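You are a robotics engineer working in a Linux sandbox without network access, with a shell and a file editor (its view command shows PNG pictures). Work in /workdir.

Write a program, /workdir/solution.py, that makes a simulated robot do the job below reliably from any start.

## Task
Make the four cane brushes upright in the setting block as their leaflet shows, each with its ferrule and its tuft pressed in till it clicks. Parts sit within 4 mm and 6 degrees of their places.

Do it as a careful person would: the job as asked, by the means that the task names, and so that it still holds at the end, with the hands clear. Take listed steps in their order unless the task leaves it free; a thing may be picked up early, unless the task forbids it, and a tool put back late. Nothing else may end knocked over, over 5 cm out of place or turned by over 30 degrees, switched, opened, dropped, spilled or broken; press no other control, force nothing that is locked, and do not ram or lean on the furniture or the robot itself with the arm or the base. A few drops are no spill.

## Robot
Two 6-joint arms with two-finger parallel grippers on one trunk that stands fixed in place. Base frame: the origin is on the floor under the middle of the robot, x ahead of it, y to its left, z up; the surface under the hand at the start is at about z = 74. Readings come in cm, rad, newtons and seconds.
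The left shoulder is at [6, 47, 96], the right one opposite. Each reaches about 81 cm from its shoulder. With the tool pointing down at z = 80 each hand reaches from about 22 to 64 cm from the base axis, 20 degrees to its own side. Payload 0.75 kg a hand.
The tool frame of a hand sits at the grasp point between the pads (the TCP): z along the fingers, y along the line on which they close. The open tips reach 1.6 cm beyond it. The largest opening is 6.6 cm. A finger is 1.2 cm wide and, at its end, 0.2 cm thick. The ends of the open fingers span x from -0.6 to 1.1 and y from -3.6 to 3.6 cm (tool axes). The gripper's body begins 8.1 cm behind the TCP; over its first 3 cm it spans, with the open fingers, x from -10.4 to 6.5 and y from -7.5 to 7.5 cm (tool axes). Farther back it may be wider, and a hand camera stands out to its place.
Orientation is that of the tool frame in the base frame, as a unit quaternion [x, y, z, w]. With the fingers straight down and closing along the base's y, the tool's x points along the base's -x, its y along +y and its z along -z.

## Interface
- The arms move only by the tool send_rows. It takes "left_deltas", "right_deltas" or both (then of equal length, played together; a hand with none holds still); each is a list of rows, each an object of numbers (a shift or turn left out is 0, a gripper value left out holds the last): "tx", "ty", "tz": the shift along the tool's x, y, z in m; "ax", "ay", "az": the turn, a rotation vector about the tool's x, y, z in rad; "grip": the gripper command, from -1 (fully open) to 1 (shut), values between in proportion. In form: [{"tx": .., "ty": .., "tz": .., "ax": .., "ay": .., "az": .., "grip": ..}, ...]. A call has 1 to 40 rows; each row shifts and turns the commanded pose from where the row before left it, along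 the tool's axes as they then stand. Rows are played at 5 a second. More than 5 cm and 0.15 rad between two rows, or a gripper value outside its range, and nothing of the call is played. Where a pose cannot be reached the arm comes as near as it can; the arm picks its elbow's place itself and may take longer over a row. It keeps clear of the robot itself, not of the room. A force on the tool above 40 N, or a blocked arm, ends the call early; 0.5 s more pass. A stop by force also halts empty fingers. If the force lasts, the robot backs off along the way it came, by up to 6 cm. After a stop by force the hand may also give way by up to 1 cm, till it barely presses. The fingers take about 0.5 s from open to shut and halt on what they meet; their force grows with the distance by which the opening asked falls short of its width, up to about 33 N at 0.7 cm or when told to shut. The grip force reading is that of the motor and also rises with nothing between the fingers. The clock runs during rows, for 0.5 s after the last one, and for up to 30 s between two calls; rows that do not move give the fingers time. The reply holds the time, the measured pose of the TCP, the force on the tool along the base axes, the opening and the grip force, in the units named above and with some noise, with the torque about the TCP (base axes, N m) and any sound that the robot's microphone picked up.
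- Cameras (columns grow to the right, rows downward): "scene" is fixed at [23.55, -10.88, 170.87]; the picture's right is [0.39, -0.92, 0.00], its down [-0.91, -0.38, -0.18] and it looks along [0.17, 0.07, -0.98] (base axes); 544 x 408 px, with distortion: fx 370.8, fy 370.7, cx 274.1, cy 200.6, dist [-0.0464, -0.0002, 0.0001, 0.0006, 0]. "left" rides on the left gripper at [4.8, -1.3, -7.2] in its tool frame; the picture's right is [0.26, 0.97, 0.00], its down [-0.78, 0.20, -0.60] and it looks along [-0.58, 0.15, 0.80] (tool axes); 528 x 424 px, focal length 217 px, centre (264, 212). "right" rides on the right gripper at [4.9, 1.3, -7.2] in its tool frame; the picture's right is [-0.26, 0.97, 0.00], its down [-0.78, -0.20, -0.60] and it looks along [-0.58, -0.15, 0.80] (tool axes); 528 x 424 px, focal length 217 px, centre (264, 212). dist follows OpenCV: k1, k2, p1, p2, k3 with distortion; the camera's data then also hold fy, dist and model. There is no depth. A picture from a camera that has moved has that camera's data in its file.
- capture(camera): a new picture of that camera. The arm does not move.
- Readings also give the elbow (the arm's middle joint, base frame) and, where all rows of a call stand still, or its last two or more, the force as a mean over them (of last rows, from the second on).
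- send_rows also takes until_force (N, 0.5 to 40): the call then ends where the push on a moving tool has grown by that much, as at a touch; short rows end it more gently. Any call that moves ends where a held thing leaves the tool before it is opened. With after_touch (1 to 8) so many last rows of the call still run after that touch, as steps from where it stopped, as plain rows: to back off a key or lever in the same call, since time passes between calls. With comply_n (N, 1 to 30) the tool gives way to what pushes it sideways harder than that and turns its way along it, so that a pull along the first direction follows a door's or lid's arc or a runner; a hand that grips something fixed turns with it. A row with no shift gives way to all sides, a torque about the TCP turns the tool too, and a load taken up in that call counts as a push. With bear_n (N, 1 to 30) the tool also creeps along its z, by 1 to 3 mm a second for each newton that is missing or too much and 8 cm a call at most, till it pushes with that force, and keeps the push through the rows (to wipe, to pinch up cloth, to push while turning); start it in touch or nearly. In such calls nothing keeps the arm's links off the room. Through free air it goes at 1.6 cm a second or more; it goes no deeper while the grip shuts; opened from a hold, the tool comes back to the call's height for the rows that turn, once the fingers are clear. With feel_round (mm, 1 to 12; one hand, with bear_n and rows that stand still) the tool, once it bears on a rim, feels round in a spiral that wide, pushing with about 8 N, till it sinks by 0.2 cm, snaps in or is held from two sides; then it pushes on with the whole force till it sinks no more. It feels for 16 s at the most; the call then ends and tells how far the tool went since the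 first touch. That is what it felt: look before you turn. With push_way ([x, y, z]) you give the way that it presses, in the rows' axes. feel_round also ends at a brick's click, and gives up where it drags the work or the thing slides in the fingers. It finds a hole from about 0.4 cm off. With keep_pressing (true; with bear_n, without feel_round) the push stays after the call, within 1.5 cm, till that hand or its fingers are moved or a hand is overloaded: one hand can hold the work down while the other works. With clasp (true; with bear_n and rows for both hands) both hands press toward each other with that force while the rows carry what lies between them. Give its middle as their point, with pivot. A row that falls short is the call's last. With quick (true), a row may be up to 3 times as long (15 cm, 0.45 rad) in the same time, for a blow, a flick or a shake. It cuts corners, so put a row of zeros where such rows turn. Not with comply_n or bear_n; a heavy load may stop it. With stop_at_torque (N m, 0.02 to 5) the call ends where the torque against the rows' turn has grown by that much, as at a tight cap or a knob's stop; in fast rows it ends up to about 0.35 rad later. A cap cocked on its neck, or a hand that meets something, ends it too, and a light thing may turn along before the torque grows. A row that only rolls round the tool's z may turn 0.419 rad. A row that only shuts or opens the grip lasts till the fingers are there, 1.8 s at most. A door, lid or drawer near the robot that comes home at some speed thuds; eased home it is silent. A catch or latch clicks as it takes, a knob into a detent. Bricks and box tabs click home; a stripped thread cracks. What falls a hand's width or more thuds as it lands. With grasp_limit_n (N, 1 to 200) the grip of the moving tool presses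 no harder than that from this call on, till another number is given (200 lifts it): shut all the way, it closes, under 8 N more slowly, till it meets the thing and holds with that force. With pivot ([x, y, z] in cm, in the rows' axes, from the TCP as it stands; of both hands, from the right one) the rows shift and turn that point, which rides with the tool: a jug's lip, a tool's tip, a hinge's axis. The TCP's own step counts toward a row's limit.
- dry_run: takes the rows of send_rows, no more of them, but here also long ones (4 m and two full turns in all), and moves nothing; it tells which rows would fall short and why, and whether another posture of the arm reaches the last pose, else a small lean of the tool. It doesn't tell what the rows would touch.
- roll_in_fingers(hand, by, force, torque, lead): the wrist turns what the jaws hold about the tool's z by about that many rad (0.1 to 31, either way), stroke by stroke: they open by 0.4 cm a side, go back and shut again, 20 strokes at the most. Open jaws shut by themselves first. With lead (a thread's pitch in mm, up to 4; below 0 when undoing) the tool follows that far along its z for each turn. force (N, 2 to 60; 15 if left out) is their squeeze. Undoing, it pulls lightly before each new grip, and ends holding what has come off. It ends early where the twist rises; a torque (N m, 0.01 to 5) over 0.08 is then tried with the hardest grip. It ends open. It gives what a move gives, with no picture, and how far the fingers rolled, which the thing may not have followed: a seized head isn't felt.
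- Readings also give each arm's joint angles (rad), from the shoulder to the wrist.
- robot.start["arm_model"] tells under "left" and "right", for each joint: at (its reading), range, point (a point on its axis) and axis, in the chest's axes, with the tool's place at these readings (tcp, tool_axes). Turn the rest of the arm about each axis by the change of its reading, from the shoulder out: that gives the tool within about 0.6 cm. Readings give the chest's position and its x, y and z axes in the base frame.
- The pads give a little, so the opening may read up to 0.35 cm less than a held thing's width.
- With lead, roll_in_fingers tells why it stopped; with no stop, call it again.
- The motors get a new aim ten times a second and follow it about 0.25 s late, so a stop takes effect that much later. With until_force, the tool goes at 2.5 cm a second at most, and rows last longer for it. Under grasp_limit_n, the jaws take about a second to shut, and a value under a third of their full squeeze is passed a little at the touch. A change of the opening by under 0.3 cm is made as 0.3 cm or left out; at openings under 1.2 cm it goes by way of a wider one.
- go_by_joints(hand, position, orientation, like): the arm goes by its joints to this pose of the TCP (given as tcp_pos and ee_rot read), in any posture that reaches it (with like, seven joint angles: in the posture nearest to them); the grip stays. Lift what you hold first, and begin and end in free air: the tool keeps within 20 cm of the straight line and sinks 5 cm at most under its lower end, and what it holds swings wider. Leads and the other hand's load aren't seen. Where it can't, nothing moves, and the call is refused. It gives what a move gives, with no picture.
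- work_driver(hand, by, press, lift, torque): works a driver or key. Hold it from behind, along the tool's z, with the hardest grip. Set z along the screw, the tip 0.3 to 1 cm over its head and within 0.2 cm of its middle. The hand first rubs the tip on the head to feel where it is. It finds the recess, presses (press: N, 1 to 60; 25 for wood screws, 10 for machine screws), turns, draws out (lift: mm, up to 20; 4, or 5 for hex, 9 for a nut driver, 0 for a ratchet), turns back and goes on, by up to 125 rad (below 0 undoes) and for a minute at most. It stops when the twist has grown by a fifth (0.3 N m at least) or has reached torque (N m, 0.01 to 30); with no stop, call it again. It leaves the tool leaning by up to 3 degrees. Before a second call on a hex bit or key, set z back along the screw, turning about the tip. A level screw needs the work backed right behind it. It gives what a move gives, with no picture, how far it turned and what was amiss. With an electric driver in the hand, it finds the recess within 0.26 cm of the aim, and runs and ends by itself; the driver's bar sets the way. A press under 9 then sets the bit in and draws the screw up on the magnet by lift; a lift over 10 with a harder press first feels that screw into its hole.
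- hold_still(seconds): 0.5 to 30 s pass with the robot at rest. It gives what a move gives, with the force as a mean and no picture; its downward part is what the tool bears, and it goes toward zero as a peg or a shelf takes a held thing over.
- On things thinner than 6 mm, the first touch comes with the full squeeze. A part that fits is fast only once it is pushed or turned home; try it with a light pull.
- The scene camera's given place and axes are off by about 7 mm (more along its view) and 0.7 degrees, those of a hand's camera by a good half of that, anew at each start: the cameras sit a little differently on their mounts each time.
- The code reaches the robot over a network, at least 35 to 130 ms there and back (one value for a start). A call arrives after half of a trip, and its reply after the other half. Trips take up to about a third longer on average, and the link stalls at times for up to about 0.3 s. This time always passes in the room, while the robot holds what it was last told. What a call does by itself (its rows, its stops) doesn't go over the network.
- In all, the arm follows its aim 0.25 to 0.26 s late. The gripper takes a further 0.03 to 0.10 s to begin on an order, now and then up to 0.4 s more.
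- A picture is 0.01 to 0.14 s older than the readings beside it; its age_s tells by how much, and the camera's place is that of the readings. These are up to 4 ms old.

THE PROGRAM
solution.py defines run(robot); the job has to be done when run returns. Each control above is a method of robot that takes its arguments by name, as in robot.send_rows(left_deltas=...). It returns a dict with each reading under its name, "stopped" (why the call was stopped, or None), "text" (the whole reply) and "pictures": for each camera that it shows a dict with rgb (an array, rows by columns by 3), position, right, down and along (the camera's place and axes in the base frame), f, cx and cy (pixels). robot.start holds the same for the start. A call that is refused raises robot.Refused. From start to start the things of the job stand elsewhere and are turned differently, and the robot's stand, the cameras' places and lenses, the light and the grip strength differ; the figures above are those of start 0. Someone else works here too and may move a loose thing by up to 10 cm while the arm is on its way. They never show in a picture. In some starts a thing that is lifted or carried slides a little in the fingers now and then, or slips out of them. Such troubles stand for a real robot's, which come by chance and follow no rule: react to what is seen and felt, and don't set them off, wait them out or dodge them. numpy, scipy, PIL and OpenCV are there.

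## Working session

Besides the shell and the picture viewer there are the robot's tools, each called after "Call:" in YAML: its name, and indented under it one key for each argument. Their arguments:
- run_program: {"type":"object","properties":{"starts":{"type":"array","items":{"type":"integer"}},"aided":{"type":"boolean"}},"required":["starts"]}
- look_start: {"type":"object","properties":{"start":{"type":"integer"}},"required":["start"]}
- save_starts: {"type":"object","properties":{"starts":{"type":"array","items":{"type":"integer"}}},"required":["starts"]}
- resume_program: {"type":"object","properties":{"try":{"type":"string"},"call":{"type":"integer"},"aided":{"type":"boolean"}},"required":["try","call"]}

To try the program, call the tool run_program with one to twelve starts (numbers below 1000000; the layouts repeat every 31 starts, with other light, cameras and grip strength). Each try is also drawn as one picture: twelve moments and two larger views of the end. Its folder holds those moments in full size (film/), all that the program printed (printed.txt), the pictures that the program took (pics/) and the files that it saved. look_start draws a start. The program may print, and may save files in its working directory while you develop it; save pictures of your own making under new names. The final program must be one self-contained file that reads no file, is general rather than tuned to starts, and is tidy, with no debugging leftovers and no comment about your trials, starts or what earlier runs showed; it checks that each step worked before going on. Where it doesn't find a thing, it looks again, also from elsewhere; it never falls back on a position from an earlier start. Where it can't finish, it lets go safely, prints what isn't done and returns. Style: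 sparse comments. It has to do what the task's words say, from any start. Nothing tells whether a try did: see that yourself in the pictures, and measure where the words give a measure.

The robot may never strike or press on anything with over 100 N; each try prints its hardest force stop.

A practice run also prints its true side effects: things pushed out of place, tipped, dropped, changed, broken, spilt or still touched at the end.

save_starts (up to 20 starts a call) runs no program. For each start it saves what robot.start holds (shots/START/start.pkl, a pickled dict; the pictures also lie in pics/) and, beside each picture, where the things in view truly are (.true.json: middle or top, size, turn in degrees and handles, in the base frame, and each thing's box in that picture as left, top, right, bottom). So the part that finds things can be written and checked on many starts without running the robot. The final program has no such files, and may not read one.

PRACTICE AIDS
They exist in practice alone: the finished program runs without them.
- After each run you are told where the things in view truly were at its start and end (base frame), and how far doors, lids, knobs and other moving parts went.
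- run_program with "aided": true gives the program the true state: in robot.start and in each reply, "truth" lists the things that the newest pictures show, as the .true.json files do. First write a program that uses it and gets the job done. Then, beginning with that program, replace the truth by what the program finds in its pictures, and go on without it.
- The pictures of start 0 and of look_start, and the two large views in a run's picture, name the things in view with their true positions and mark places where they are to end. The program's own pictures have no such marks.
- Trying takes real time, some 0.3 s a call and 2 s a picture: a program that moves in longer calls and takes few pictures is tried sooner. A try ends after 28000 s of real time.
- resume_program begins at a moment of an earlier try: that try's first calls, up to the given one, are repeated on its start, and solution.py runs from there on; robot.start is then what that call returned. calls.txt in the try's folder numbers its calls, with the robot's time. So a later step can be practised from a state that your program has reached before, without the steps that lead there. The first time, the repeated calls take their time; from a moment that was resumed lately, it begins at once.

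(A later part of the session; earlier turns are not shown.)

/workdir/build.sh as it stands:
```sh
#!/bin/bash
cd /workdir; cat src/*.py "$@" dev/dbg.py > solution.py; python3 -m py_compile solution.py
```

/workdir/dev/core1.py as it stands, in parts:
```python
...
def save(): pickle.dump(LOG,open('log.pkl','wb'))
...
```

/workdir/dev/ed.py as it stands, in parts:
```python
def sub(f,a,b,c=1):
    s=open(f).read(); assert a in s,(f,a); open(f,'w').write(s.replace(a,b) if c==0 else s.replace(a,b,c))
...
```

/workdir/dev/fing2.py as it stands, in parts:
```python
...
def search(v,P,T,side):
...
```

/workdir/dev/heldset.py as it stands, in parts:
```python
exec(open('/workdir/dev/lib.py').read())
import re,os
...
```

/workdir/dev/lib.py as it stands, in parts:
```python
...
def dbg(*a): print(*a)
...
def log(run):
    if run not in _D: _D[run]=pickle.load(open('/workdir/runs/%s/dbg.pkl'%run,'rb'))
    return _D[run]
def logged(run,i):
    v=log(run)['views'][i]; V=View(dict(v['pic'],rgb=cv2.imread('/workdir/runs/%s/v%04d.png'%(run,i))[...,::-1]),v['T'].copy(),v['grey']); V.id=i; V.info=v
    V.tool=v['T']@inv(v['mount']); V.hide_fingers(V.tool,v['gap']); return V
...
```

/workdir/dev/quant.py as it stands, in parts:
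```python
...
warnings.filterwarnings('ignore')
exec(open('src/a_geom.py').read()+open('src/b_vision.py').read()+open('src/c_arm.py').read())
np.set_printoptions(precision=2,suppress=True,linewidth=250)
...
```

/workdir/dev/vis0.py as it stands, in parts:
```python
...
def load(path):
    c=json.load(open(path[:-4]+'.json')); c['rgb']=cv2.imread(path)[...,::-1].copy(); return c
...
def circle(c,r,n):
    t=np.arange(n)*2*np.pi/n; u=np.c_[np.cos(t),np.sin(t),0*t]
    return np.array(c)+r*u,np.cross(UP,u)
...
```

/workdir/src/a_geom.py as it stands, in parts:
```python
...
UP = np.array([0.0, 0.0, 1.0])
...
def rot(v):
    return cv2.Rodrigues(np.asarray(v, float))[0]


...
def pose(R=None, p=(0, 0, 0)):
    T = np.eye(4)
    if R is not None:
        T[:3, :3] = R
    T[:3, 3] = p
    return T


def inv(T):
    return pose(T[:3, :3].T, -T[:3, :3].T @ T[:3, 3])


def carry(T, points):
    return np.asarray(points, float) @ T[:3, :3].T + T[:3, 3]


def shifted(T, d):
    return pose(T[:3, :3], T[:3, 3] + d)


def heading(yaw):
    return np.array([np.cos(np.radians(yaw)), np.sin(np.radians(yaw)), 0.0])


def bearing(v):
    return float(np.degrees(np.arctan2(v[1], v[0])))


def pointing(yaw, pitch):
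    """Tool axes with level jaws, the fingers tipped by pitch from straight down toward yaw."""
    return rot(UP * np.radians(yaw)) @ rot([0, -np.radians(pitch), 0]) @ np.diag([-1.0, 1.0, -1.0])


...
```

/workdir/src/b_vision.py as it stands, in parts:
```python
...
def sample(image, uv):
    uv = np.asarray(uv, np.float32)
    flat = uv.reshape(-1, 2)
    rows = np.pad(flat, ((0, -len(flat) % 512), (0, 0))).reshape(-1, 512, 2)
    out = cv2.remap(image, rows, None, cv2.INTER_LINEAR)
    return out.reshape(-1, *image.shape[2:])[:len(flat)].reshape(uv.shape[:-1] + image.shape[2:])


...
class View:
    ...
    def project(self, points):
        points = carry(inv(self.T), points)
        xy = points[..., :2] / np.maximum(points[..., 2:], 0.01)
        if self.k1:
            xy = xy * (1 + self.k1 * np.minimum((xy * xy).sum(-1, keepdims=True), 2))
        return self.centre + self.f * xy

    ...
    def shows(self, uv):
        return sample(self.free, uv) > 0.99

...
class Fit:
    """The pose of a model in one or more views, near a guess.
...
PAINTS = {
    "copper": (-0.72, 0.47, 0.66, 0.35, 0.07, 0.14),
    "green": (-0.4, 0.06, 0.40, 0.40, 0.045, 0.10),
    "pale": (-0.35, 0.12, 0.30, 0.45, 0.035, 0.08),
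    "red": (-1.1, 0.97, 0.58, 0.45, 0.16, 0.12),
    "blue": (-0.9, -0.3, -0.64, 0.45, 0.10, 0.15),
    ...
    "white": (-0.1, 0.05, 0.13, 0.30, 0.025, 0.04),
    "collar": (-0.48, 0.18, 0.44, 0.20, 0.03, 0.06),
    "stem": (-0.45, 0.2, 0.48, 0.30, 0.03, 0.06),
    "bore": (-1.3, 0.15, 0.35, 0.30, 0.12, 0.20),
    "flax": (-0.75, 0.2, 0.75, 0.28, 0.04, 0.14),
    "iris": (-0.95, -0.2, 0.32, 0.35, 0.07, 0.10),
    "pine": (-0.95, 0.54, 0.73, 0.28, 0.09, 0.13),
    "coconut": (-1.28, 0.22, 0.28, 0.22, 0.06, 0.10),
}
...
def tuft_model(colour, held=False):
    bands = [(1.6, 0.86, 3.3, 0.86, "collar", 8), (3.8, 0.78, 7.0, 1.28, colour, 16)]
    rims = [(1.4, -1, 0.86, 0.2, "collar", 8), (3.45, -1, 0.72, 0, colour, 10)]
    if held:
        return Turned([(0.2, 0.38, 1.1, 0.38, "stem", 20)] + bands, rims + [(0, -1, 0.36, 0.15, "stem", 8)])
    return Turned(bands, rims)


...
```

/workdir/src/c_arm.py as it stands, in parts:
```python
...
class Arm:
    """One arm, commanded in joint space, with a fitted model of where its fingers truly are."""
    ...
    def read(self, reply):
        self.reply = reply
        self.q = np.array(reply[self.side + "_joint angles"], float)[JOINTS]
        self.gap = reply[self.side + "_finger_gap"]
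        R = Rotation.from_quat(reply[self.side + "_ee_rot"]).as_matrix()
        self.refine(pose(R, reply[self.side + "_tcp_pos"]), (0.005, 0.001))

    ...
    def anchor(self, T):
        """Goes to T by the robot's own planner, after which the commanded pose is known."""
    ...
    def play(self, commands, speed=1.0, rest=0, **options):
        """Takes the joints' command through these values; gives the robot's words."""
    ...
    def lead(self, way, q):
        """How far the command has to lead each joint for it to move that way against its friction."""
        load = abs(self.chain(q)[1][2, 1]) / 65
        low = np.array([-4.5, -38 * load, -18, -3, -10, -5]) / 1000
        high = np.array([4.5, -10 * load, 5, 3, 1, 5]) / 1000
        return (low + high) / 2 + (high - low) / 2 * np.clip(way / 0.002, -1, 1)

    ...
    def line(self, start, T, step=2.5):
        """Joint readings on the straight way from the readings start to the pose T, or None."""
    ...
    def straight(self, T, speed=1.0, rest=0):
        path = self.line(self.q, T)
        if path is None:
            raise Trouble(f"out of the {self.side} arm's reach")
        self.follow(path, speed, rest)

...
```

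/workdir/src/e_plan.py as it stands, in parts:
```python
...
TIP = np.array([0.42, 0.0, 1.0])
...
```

```bash
cd /workdir; cat > dev/x4.py <<'E'
def run(robot):
    R=Arm(robot,'right'); L=Arm(robot,'left'); rng=np.random.default_rng(int(robot.start['pictures']['scene']['f']*1000))
    L.anchor(pose(pointing(-20,0),[35,35,100])); R.anchor(pose(pointing(20,0),[35,-35,100]))
    out=[]
    for y,yaw in ((0,15),(-15,0)):
        T=pose(pointing(yaw,58)@rot(UP*0.4),[57,y,89]); R.straight(shifted(T,UP*4)); R.straight(T,0.3)
        R.play([R.q+R.lead(np.zeros(6),R.q)],rest=2)
        q00=R.q.copy()
        for i in range(60):
            q=R.q.copy(); mid=q+R.lead(np.zeros(6),q); a=np.zeros(6); n=rng.choice([1,3])
            if i%10==9:
                a[1]=0.014+0.01 if q[1]<q00[1]+0.004 else -0.014-0.01; n=3
            else:
                s=np.where(np.abs(q-q00)>0.006,-np.sign(q-q00),rng.choice([-1,1],6))
                a[0]=s[0]*rng.uniform(0.003,0.011); a[2]=s[2]*rng.uniform(0.008,0.024)
            R.play([mid+a]*n+[mid],rest=1)
            out.append(np.r_[y,n,a,R.q-q])
    np.save('pulse.npy',np.array(out))
E
./build.sh dev/x4.py
```

```text
(no output)
```

Call:
run_program:
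  starts: [1,4,7,10]
  aided: true

```text
start 1: the program ran to its end; ended at 183 s after 128 calls; force stops 0; side effects: none; picture: runs/029_start1/film.png
truly, at the start (base frame, cm): red-bound cane middle [54.2, 15.3, 75.5], turned 168.0 degrees; copper ferrule middle [53.2, -8.9, 74.9], turned -62.0 degrees; blue-bound cane middle [45.3, 17.4, 75.5], turned 168.0 degrees; copper ferrule middle [44.2, -1.6, 74.9], turned -86.0 degrees; black-bound cane middle [58.7, 14.3, 75.5], turned 168.0 degrees; copper ferrule middle [43.7, -6.0, 74.9], turned -92.0 degrees; white-bound cane middle [49.7, 16.4, 75.5], turned 168.0 degrees; copper ferrule middle [53.5, -18.0, 74.9], turned -64.0 degrees; flax tuft middle [47.5, -28.2, 79.0], turned -80.0 degrees; iris leaf tuft middle [37.2, -30.1, 79.0], turned -80.0 degrees; pine needle tuft middle [52.6, -27.3, 79.0], turned -80.0 degrees; coconut fibre tuft middle [42.4, -29.1, 79.0], turned -80.0 degrees; tuft holder middle [44.9, -28.7, 75.1], turned -80.0 degrees; black thumb nut middle [45.2, -46.1, 74.8], turned -90.0 degrees; cane rest middle [51.8, 15.9, 74.6], turned -103.0 degrees; black thumb nut middle [50.8, -46.1, 74.8], turned -90.0 degrees
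truly, at the end (base frame, cm): red-bound cane middle [54.2, 15.3, 75.5], turned 168.0 degrees; copper ferrule middle [53.2, -8.9, 74.9], turned -62.0 degrees; blue-bound cane middle [45.3, 17.4, 75.5], turned 168.0 degrees; copper ferrule middle [44.2, -1.6, 74.9], turned -86.0 degrees; black-bound cane middle [58.7, 14.3, 75.5], turned 168.0 degrees; copper ferrule middle [43.7, -6.0, 74.9], turned -92.0 degrees; white-bound cane middle [49.7, 16.4, 75.5], turned 168.0 degrees; copper ferrule middle [53.5, -18.0, 74.9], turned -64.0 degrees; flax tuft middle [47.5, -28.2, 79.0], turned -80.0 degrees; pine needle tuft middle [52.6, -27.3, 79.0], turned -80.0 degrees; coconut fibre tuft middle [42.4, -29.1, 79.0], turned -80.0 degrees; tuft holder middle [44.9, -28.7, 75.1], turned -80.0 degrees; cane brush leaflet middle [81.2, -12.7, 87.3], turned -99.0 degrees; cane rest middle [51.8, 15.9, 74.6], turned -103.0 degrees; black thumb nut middle [50.8, -46.1, 74.8], turned -90.0 degrees; black thumb nut middle [45.2, -46.1, 74.8], turned -90.0 degrees

start 4: the program ran to its end; ended at 183 s after 128 calls; force stops 0; side effects: none; picture: runs/029_start4/film.png
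truly, at the start (base frame, cm): red-bound cane middle [53.6, 15.1, 75.5], turned 176.0 degrees; copper ferrule middle [43.3, -4.4, 74.9], turned -77.0 degrees; blue-bound cane middle [44.4, 15.8, 75.5], turned 176.0 degrees; copper ferrule middle [51.9, -11.6, 74.9], turned -111.0 degrees; black-bound cane middle [58.2, 14.7, 75.5], turned 176.0 degrees; copper ferrule middle [48.4, -7.5, 74.9], turned -87.0 degrees; white-bound cane middle [49.0, 15.4, 75.5], turned 176.0 degrees; copper ferrule middle [42.4, -11.8, 74.9], turned -110.0 degrees; flax tuft middle [51.4, -26.5, 79.0], turned -107.0 degrees; iris leaf tuft middle [41.4, -23.5, 79.0], turned -107.0 degrees; pine needle tuft middle [56.4, -28.0, 79.0], turned -107.0 degrees; coconut fibre tuft middle [46.4, -25.0, 79.0], turned -107.0 degrees; tuft holder middle [48.9, -25.7, 75.1], turned -107.0 degrees; black thumb nut middle [45.2, -46.1, 74.8], turned -90.0 degrees; black thumb nut middle [50.8, -46.1, 74.8], turned -90.0 degrees; cane rest middle [51.1, 15.3, 74.6], turned -95.0 degrees
truly, at the end (base frame, cm): red-bound cane middle [53.6, 15.1, 75.5], turned 176.0 degrees; copper ferrule middle [43.3, -4.4, 74.9], turned -77.0 degrees; blue-bound cane middle [44.4, 15.8, 75.5], turned 176.0 degrees; copper ferrule middle [51.9, -11.6, 74.9], turned -111.0 degrees; black-bound cane middle [58.2, 14.7, 75.5], turned 176.0 degrees; copper ferrule middle [48.4, -7.5, 74.9], turned -87.0 degrees; white-bound cane middle [49.0, 15.4, 75.5], turned 176.0 degrees; copper ferrule middle [42.4, -11.8, 74.9], turned -110.0 degrees; flax tuft middle [51.4, -26.5, 79.0], turned -107.0 degrees; iris leaf tuft middle [41.4, -23.5, 79.0], turned -107.0 degrees; pine needle tuft middle [56.4, -28.0, 79.0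], turned -107.0 degrees; coconut fibre tuft middle [46.4, -25.0, 79.0], turned -107.0 degrees; tuft holder middle [48.9, -25.7, 75.1], turned -107.0 degrees; cane brush leaflet middle [77.7, -3.8, 87.3], turned -86.0 degrees; cane rest middle [51.1, 15.3, 74.6], turned -95.0 degrees; black thumb nut middle [50.8, -46.1, 74.8], turned -90.0 degrees

start 7: the program ran to its end; ended at 182 s after 128 calls; force stops 0; side effects: none; picture: runs/029_start7/film.png
truly, at the start (base frame, cm): red-bound cane middle [47.4, 14.4, 75.5], turned 171.0 degrees; copper ferrule middle [54.2, 2.8, 74.9], turned -67.0 degrees; blue-bound cane middle [38.4, 16.0, 75.5], turned 171.0 degrees; copper ferrule middle [49.0, -5.3, 74.9], turned -67.0 degrees; black-bound cane middle [52.0, 13.6, 75.5], turned 171.0 degrees; copper ferrule middle [53.2, -3.4, 74.9], turned -112.0 degrees; white-bound cane middle [42.9, 15.2, 75.5], turned 171.0 degrees; copper ferrule middle [60.1, -27.3, 74.9], turned -126.0 degrees; flax tuft middle [47.3, -26.9, 79.0], turned -67.0 degrees; iris leaf tuft middle [37.7, -31.0, 79.0], turned -67.0 degrees; pine needle tuft middle [52.1, -24.9, 79.0], turned -67.0 degrees; coconut fibre tuft middle [42.5, -29.0, 79.0], turned -67.0 degrees; tuft holder middle [44.9, -27.9, 75.1], turned -67.0 degrees; cane rest middle [45.0, 14.8, 74.6], turned -100.0 degrees; black thumb nut middle [45.2, -46.1, 74.8], turned -90.0 degrees
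truly, at the end (base frame, cm): red-bound cane middle [47.4, 14.4, 75.5], turned 171.0 degrees; copper ferrule middle [54.2, 2.8, 74.9], turned -67.0 degrees; blue-bound cane middle [38.4, 16.0, 75.5], turned 171.0 degrees; copper ferrule middle [49.0, -5.3, 74.9], turned -67.0 degrees; black-bound cane middle [52.0, 13.6, 75.5], turned 171.0 degrees; copper ferrule middle [53.2, -3.4, 74.9], turned -112.0 degrees; white-bound cane middle [42.9, 15.2, 75.5], turned 171.0 degrees; copper ferrule middle [60.1, -27.3, 74.9], turned -126.0 degrees; flax tuft middle [47.3, -26.9, 79.0], turned -67.0 degrees; iris leaf tuft middle [37.7, -31.0, 79.0], turned -67.0 degrees; pine needle tuft middle [52.1, -24.9, 79.0], turned -67.0 degrees; coconut fibre tuft middle [42.5, -29.0, 79.0], turned -67.0 degrees; tuft holder middle [44.9, -27.9, 75.1], turned -67.0 degrees; cane brush leaflet middle [80.0, -3.8, 87.3], turned -85.0 degrees; cane rest middle [45.0, 14.8, 74.6], turned -100.0 degrees; black thumb nut middle [50.8, -46.1, 74.8], turned -90.0 degrees

start 10: the program ran to its end; ended at 197 s after 128 calls; force stops 0; side effects: none; picture: runs/029_start10/film.png
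truly, at the start (base frame, cm): red-bound cane middle [55.1, 15.7, 75.5], turned -144.0 degrees; copper ferrule middle [49.1, 1.3, 74.9], turned -123.0 degrees; blue-bound cane middle [47.5, 10.5, 75.5], turned -144.0 degrees; copper ferrule middle [44.9, -6.8, 74.9], turned -97.0 degrees; black-bound cane middle [58.9, 18.3, 75.5], turned -144.0 degrees; copper ferrule middle [49.7, -3.0, 74.9], turned -95.0 degrees; white-bound cane middle [51.3, 13.1, 75.5], turned -144.0 degrees; copper ferrule middle [44.9, -11.9, 74.9], turned -105.0 degrees; flax tuft middle [46.8, -29.9, 79.0], turned -102.0 degrees; iris leaf tuft middle [36.6, -27.7, 79.0], turned -102.0 degrees; pine needle tuft middle [51.8, -31.0, 79.0], turned -102.0 degrees; coconut fibre tuft middle [41.7, -28.8, 79.0], turned -102.0 degrees; tuft holder middle [44.2, -29.4, 75.1], turned -102.0 degrees; cane rest middle [53.0, 14.3, 74.6], turned -55.0 degrees; black thumb nut middle [45.2, -46.1, 74.8], turned -90.0 degrees
truly, at the end (base frame, cm): red-bound cane middle [55.1, 15.7, 75.5], turned -144.0 degrees; copper ferrule middle [49.1, 1.3, 74.9], turned -123.0 degrees; blue-bound cane middle [47.5, 10.5, 75.5], turned -144.0 degrees; copper ferrule middle [44.9, -6.8, 74.9], turned -97.0 degrees; black-bound cane middle [58.9, 18.3, 75.5], turned -144.0 degrees; copper ferrule middle [49.7, -3.0, 74.9], turned -95.0 degrees; white-bound cane middle [51.3, 13.1, 75.5], turned -144.0 degrees; copper ferrule middle [44.9, -11.9, 74.9], turned -105.0 degrees; flax tuft middle [46.8, -29.9, 79.0], turned -102.0 degrees; pine needle tuft middle [51.8, -31.0, 79.0], turned -102.0 degrees; coconut fibre tuft middle [41.7, -28.8, 79.0], turned -102.0 degrees; tuft holder middle [44.2, -29.4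, 75.1], turned -102.0 degrees; cane brush leaflet middle [81.9, -0.4, 87.3], turned -87.0 degrees; cane rest middle [53.0, 14.3, 74.6], turned -55.0 degrees; black thumb nut middle [50.8, -46.1, 74.8], turned -90.0 degrees; black thumb nut middle [45.2, -46.1, 74.8], turned -90.0 degrees
```

```bash
cd /workdir; python3 - <<'E'
import numpy as np,cv2
np.set_printoptions(precision=1,suppress=True,linewidth=200)
M=np.full((640,1280,3),255,np.uint8); cols=[(255,0,0),(0,160,0),(0,0,255),(160,0,160)]
for s,c in zip((1,4,7,10),cols):
    A=np.load(f'runs/029_start{s}/pulse.npy'); n=A[:,1]; a=A[:,2:8]*1000; d=A[:,8:]*1000
    sh=a[:,1]!=0
    print(s,'shoulder-only: rms others',np.sqrt((d[sh]**2).mean(0)),'| pulses: rms',np.sqrt((d[~sh]**2).mean(0)))
    for r,(j,sx,sy) in enumerate(((0,25,20),(2,12,9))):
        for k,nn in enumerate((1,3)):
            o=np.array([320+640*k,160+320*r]); cv2.line(M,(o[0]-300,o[1]),(o[0]+300,o[1]),(200,200,200)); cv2.line(M,(o[0],o[1]-150),(o[0],o[1]+150),(200,200,200))
            for t in range(-20,21,5):
                if abs(t*sy)<160: cv2.putText(M,str(t),(o[0],o[1]-t*sy),0,0.35,(0,0,0))
                if abs(t*sx)<320: cv2.putText(M,str(t),(o[0]+t*sx,o[1]+12),0,0.35,(0,0,0))
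            for x,y in zip(a[~sh&(n==nn),j],d[~sh&(n==nn),j]): cv2.circle(M,(int(o[0]+x*sx),int(o[1]-y*sy)),2,c,-1)
cv2.imwrite('v/m.png',M)
E
```

```text
1 shoulder-only: rms others [ 0.3  9.6  2.  16.6  7.  17.3] | pulses: rms [ 1.8  0.5  4.8 10.2  5.5 10.5]
4 shoulder-only: rms others [ 0.3  9.7  2.4 10.9  5.   9.3] | pulses: rms [2.2 0.4 4.8 8.8 3.9 6.6]
7 shoulder-only: rms others [ 0.5  9.2  1.6  8.8  4.1 10.2] | pulses: rms [1.8 0.5 5.3 8.4 4.6 9.7]
10 shoulder-only: rms others [0.4 8.1 3.7 8.4 5.5 9.2] | pulses: rms [ 2.3  0.5  4.   9.8  4.6 11.7]
```

View /workdir/v/m.png

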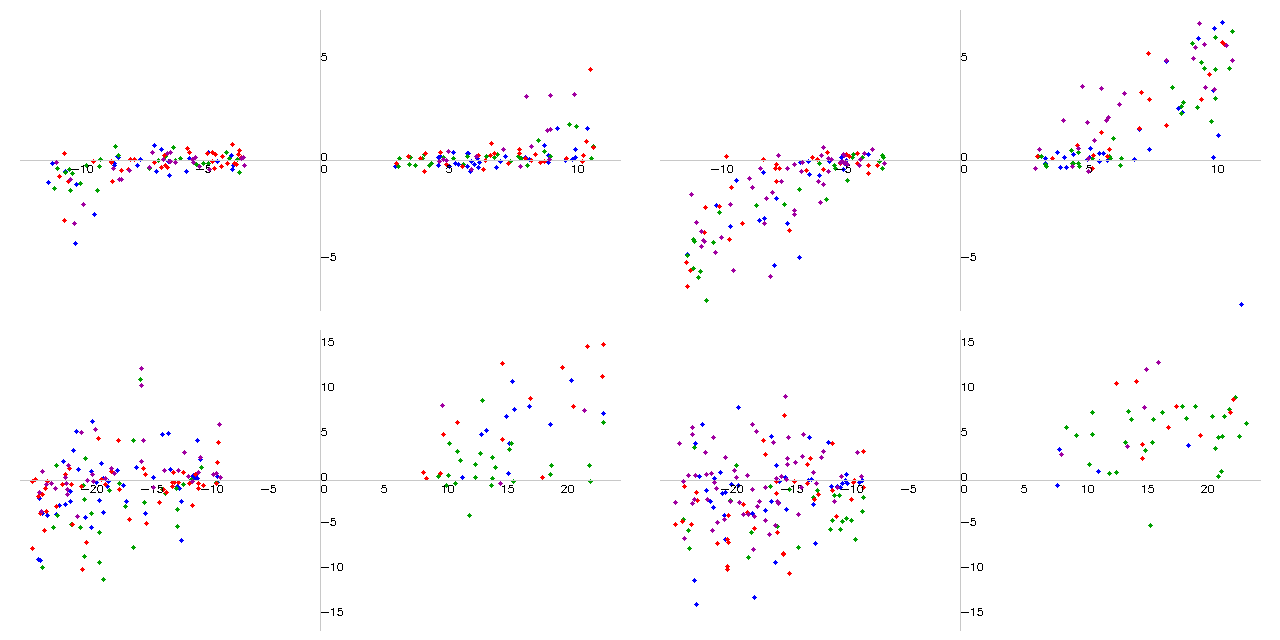

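```bash
cd /workdir; cat > dev/tuftcal.py <<'E'
exec(open('dev/lib.py').read())
import re
S={}
for s in (9,19,10,13,4,6):
    run='028_start%d'%s; D=log(run); txt=open(f'runs/{run}/dbg.txt').read(); txt=txt[txt.index('===== tuft'):]
    col=re.search(r'(\w+) tuft',txt[20:]).group(1)
    n0=int(re.search(r'#(\d+)',txt).group(1))
    seen=set()
    for f in D['fits'][::-1]:
        if f['id']>n0 and f['id'] not in seen and f['k'][0]=='Turned' and f['k'][1] in (66,114):
            seen.add(f['id']); V=logged(run,f['id']); V.T=f['VT']; T=f['T']; e=carry(inv(T),V.eye)
            for s0,r0,s1,r1,paint,n in tuft_model(col,f['k'][1]==114).bands:
                P=np.array([UP*s+heading(bearing(e)+a)*(r0+r1)/2 for s in np.linspace(s0+.2,s1-.2,6) for a in (-50,-25,0,25,50)])
                uv=V.project(carry(T,P)); ok=V.shows(uv)
                if ok.sum()>10: S.setdefault((paint,V.info['side']),[]).append(np.median(sample(V.tones,uv[ok]),0))
for k,v in sorted(S.items()):
    a=np.array(v); print(k,len(a),'med',np.median(a,0),'min',a.min(0),'max',a.max(0),PAINTS[k[0]])
for s in (10,13):
    run='028_start%d'%s; D=log(run); txt=open(f'runs/{run}/dbg.txt').read(); txt=txt[txt.index('===== tuft'):]
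    col=re.search(r'(\w+) tuft',txt[20:]).group(1)
    for m in list(re.finditer(r'#(\d+) +socket.*ERR own \[(.*)\]',txt))[:5]:
        i=int(m.group(1)); e0=np.array(m.group(2).split(),float); f=[f for f in D['fits'] if f['id']==i and f['k'][1]==114][0]
        V=logged(run,i); V.T=f['VT']; out=[]
        for r in (0.38,0.40,0.42):
            M=tuft_model(col,True); M.bands[0]=(0.2,r,1.1,r,'stem',20); M.rims[-1]=(0,-1,r-.02,.15,'stem',8)
            F=Fit([V],M,f['T'],[0.01,0.02,0.01,0.5,0.05,0.5],about=V.tool@pose(None,TIP),reaches=(4,3,2,2,2))
            out.append('%s %.2f'%(e0+F.T[:3,3]-f['T'][:3,3],F.support))
        print(s,i,*out)
E
python3 dev/tuftcal.py
```

```text
('coconut', 'right') 10 med [-1.75  0.19  0.22] min [-1.85  0.16  0.18] max [-1.47  0.22  0.29] (-1.28, 0.22, 0.28, 0.22, 0.06, 0.1)
('collar', 'left') 16 med [-0.87  0.08  0.13] min [-0.94  0.04  0.03] max [-0.7   0.12  0.27] (-0.48, 0.18, 0.44, 0.2, 0.03, 0.06)
('collar', 'right') 45 med [-1.31  0.18  0.44] min [-1.52  0.13  0.37] max [-0.74  0.21  0.55] (-0.48, 0.18, 0.44, 0.2, 0.03, 0.06)
('flax', 'left') 8 med [-0.68  0.17  0.64] min [-0.83  0.17  0.6 ] max [-0.6   0.19  0.72] (-0.75, 0.2, 0.75, 0.28, 0.04, 0.14)
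('flax', 'right') 19 med [-1.06  0.2   0.62] min [-1.31  0.18  0.56] max [-0.86  0.22  0.77] (-0.75, 0.2, 0.75, 0.28, 0.04, 0.14)
('iris', 'left') 8 med [-0.71  0.02  0.06] min [-0.82  0.    0.03] max [-0.58  0.03  0.1 ] (-0.95, -0.2, 0.32, 0.35, 0.07, 0.1)
('iris', 'right') 13 med [-1.44 -0.13  0.19] min [-1.52 -0.15  0.17] max [-1.3  -0.12  0.25] (-0.95, -0.2, 0.32, 0.35, 0.07, 0.1)
('pine', 'right') 3 med [-1.65  0.5   0.59] min [-1.65  0.48  0.54] max [-1.59  0.5   0.63] (-0.95, 0.54, 0.73, 0.28, 0.09, 0.13)
('stem', 'left') 16 med [-0.28  0.15  0.41] min [-0.4   0.13  0.36] max [-0.17  0.17  0.45] (-0.45, 0.2, 0.48, 0.3, 0.03, 0.06)
('stem', 'right') 27 med [-0.45  0.17  0.43] min [-0.64  0.14  0.38] max [-0.12  0.2   0.46] (-0.45, 0.2, 0.48, 0.3, 0.03, 0.06)
10 197 [-0.43 -0.05  0.17] 0.66 [-0.1  -0.04  0.08] 0.64 [ 0.08 -0.05  0.06] 0.49
10 201 [-0.4  -0.04  0.13] 0.61 [-0.15 -0.03  0.06] 0.67 [-0.08 -0.03  0.05] 0.51
10 205 [-0.4  -0.09  0.14] 0.56 [-0.11 -0.08  0.05] 0.58 [-0.02 -0.09  0.04] 0.53
10 213 [-0.34 -0.13  0.18] 0.62 [-0.06 -0.12  0.09] 0.65 [-0.01 -0.13  0.08] 0.54
10 217 [-0.16 -0.1   0.03] 0.56 [-0.1  -0.11  0.02] 0.61 [-0.08 -0.13  0.02] 0.54
13 273 [-0.23 -0.03 -0.04] 0.61 [-0.01 -0.09 -0.1 ] 0.60 [ 0.36 -0.2  -0.19] 0.56
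13 277 [ 0.05 -0.05 -0.07] 0.59 [ 0.14 -0.09 -0.09] 0.60 [ 0.4  -0.17 -0.17] 0.53
13 281 [-0.45 -0.01  0.28] 0.51 [-0.24 -0.07  0.21] 0.51 [-0.07 -0.11  0.16] 0.45
13 289 [-0.09 -0.11  0.08] 0.57 [ 0.07 -0.16  0.03] 0.60 [ 0.16 -0.2  -0.  ] 0.52
13 293 [-0.28  0.09  0.21] 0.50 [-0.04  0.03  0.13] 0.51 [ 0.09 -0.01  0.1 ] 0.46
```

```bash
cd /workdir; cat dev/ed.py dev/det.py; python3 - <<'E'
exec(open('dev/ed.py').read())
f='src/b_vision.py'
sub(f,'"collar": (-0.48, 0.18, 0.44, 0.20, 0.03, 0.06)','"collar": (-0.85, 0.18, 0.44, 0.42, 0.03, 0.06)')
sub(f,'"stem": (-0.45, 0.2, 0.48, 0.30, 0.03, 0.06)','"stem": (-0.42, 0.17, 0.44, 0.30, 0.03, 0.06)')
sub(f,'"flax": (-0.75, 0.2, 0.75, 0.28, 0.04, 0.14)','"flax": (-0.88, 0.2, 0.72, 0.33, 0.04, 0.14)')
sub(f,'"iris": (-0.95, -0.2, 0.32, 0.35, 0.07, 0.10)','"iris": (-1.12, -0.18, 0.28, 0.40, 0.07, 0.10)')
sub(f,'"pine": (-0.95, 0.54, 0.73, 0.28, 0.09, 0.13)','"pine": (-1.2, 0.53, 0.69, 0.40, 0.09, 0.13)')
sub(f,'"coconut": (-1.28, 0.22, 0.28, 0.22, 0.06, 0.10)','"coconut": (-1.48, 0.21, 0.26, 0.30, 0.06, 0.10)')
sub(f,'(0.2, 0.38, 1.1, 0.38, "stem", 20)','(0.2, 0.405, 1.1, 0.405, "stem", 20)')
sub(f,'(0, -1, 0.36, 0.15, "stem", 8)','(0, -1, 0.385, 0.15, "stem", 8)')
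E
nproc; time (ls -d runs/027_* runs/028_start{19,9} | xargs -P 6 -n 1 python3 dev/det.py 2>&1 | cut -c1-330)
```

```text
def sub(f,a,b,c=1):
    s=open(f).read(); assert a in s,(f,a); open(f,'w').write(s.replace(a,b) if c==0 else s.replace(a,b,c))
def between(f,a,b,new):
    s=open(f).read(); i=s.index(a); j=s.index(b,i) if b else len(s); open(f,'w').write(s[:i]+new+s[j:])
import sys
__name__='x'; exec(open('dev/paint.py').read())
from multiprocessing import Pool
cv2.setNumThreads(1)
def one(run):
    Vs=list(views(run)); B=Vs[0].info['B']; t0=time.time()
    tr={}
    for V in Vs:
        for s,c,T in things(V): tr[(s.name,c,tuple(T[:2,3].round()))]=(s,c,T)
    def allowed(p):
        x,y,z=carry(inv(B),p).T
        return (x>-35)&(x<15)&(abs(y)<42)&((abs(x)>3.6)|(abs(y)>13.4))
    out=run[5:]; masks=[]
    for s,cs in ((CANE,['red','blue','black','white']),(TUFT,['flax','iris','pine','coconut']),(FERRULE,[''])):
        for m in masks: Vs=[v.without(m) for v in Vs]
        for c in cs:
            f=find_parts(Vs,s,c,allowed,4 if s is FERRULE else 1); ts=[T for a,b,T in tr.values() if a is s and b==c]; o=''
            for sc,T in f[:len(ts)+1]:
                m=UP*s.length/2; P=min(ts,key=lambda P:norm(carry(P,m)-carry(T,m))); e=norm(carry(P,m)-carry(T,m)); ok=e<1.5 and T[:3,2]@P[:3,2]>.97
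                o+=' %d%s'%(sc*100,'/%d'%(e*10) if ok else 'X' if e>1.5 else 'R')
            if s is not FERRULE: masks.append(carry(f[0][1],s.skin))
            out+=' |'+(c[:3] or 'fer')+o
    return out+' %.0fs'%(time.time()-t0)
for r in sys.argv[1:]: print(one(r),flush=True)
2
Traceback (most recent call last):
  File "/workdir/dev/det.py", line 24, in <module>
    for r in sys.argv[1:]: print(one(r),flush=True)
                                 ~~~^^^
  File "/workdir/dev/det.py", line 6, in one
    Vs=list(views(run)); B=Vs[0].info['B']; t0=time.time()
                           ~~^^^
IndexError: list index out of range
027_start10 |red 68/0 43X |blu 68/0 44X |bla 64/1 40X |whi 67/2 46X |fla 69/2 41X |iri 70/1 38X |pin 76/2 56X |coc 67/2 38X |fer 93/0 90/2 89/2 88/1 12X 81s
027_start19 |red 64/1 38X |blu 60/2 38X |bla 62/3 37X |whi 65/2 44X |fla 74/1 40X |iri 75/2 51X |pin 73/2 38X |coc 78/2 52X |fer 94/2 85/2 84/2 82/1 87s
027_start3 |red 68/1 39X |blu 71/1 42X |bla 65/0 44X |whi 73/0 39X |fla 64/2 42X |iri 73/3 55X |pin 72/2 47X |coc 77/3 38X |fer 94/3 92/3 84/1 72/3 16X 86s
027_start0 |red 68/1 35X |blu 68/1 43X |bla 62/0 44X |whi 71/1 45X |fla 80/1 58X |iri 61/2 35X |pin 84/3 48X |coc 73/2 45X |fer 91/2 85/2 85/3 85/2 19X 89s
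027_start25 |red 53R 35X |blu 55/1 38X |bla 62/1 38X |whi 56/4 45X |fla 78/7 59/12 |iri 50/2 38X |pin 82/2 44X |coc 74/4 53X |fer 84/2 83/2 82/3 78/5 60R 94s
027_start13 |red 67/1 40X |blu 62/1 42X |bla 70/1 37X |whi 66/1 49X |fla 75/2 29X |iri 71/1 31X |pin 79/2 34X |coc 77/4 52X |fer 92/2 89/1 88/2 85/2 11X 97s
027_start8 |red 70/1 38X |blu 63/0 39X |bla 67/1 40X |whi 68/1 42X |fla 58/2 40X |iri 73/3 48X |pin 60/12 41X |coc 66/2 44X |fer 90/1 85/1 85/2 84/1 64s
027_start30 |red 59/0 36X |blu 59/4 39X |bla 60/2 38X |whi 52/2 47X |fla 67/3 42X |iri 74/2 53X |pin 80/3 45X |coc 75/4 42X |fer 90/2 89/1 88/2 88/1 9X 78s
027_start6 |red 68/1 41X |blu 69/0 42X |bla 72/1 42X |whi 71/1 50X |fla 72/1 36X |iri 58/1 41X |pin 82/2 51X |coc 67/2 37X |fer 94/5 90/2 86/2 85/2 83R 72s
027_start4 |red 70/1 37X |blu 67/4 37X |bla 63/1 38X |whi 70/1 40X |fla 72/0 56X |iri 67/4 38X |pin 76/2 35X |coc 67/7 41X |fer 94/2 92/2 92/3 85/2 20X 79s
028_start19 |red 64/1 39X |blu 61/2 40X |bla 60/1 34X |whi 65/1 41X |fla 75/1 40X |iri 76/2 52X |pin 79/2 36X |coc 77/2 53X |fer 93/2 86/1 85/1 81/1 72s
027_start9 |red 67/1 36X |blu 59/1 38X |bla 60/2 38X |whi 62/1 50X |fla 76/2 44X |iri 74/2 37X |pin 80/1 47X |coc 79/4 50X |fer 93/2 89/1 89/2 79/2 23X 77s
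028_start9 |red 65/2 36X |blu 59/3 37X |bla 60/2 41X |whi 61/0 50X |fla 75/2 35X |iri 74/2 38X |pin 81/2 44X |coc 79/10 52X |fer 92/1 91/2 90/2 78R 21X 36s
real	3m18.026s
user	5m32.119s
sys	0m35.111s
```

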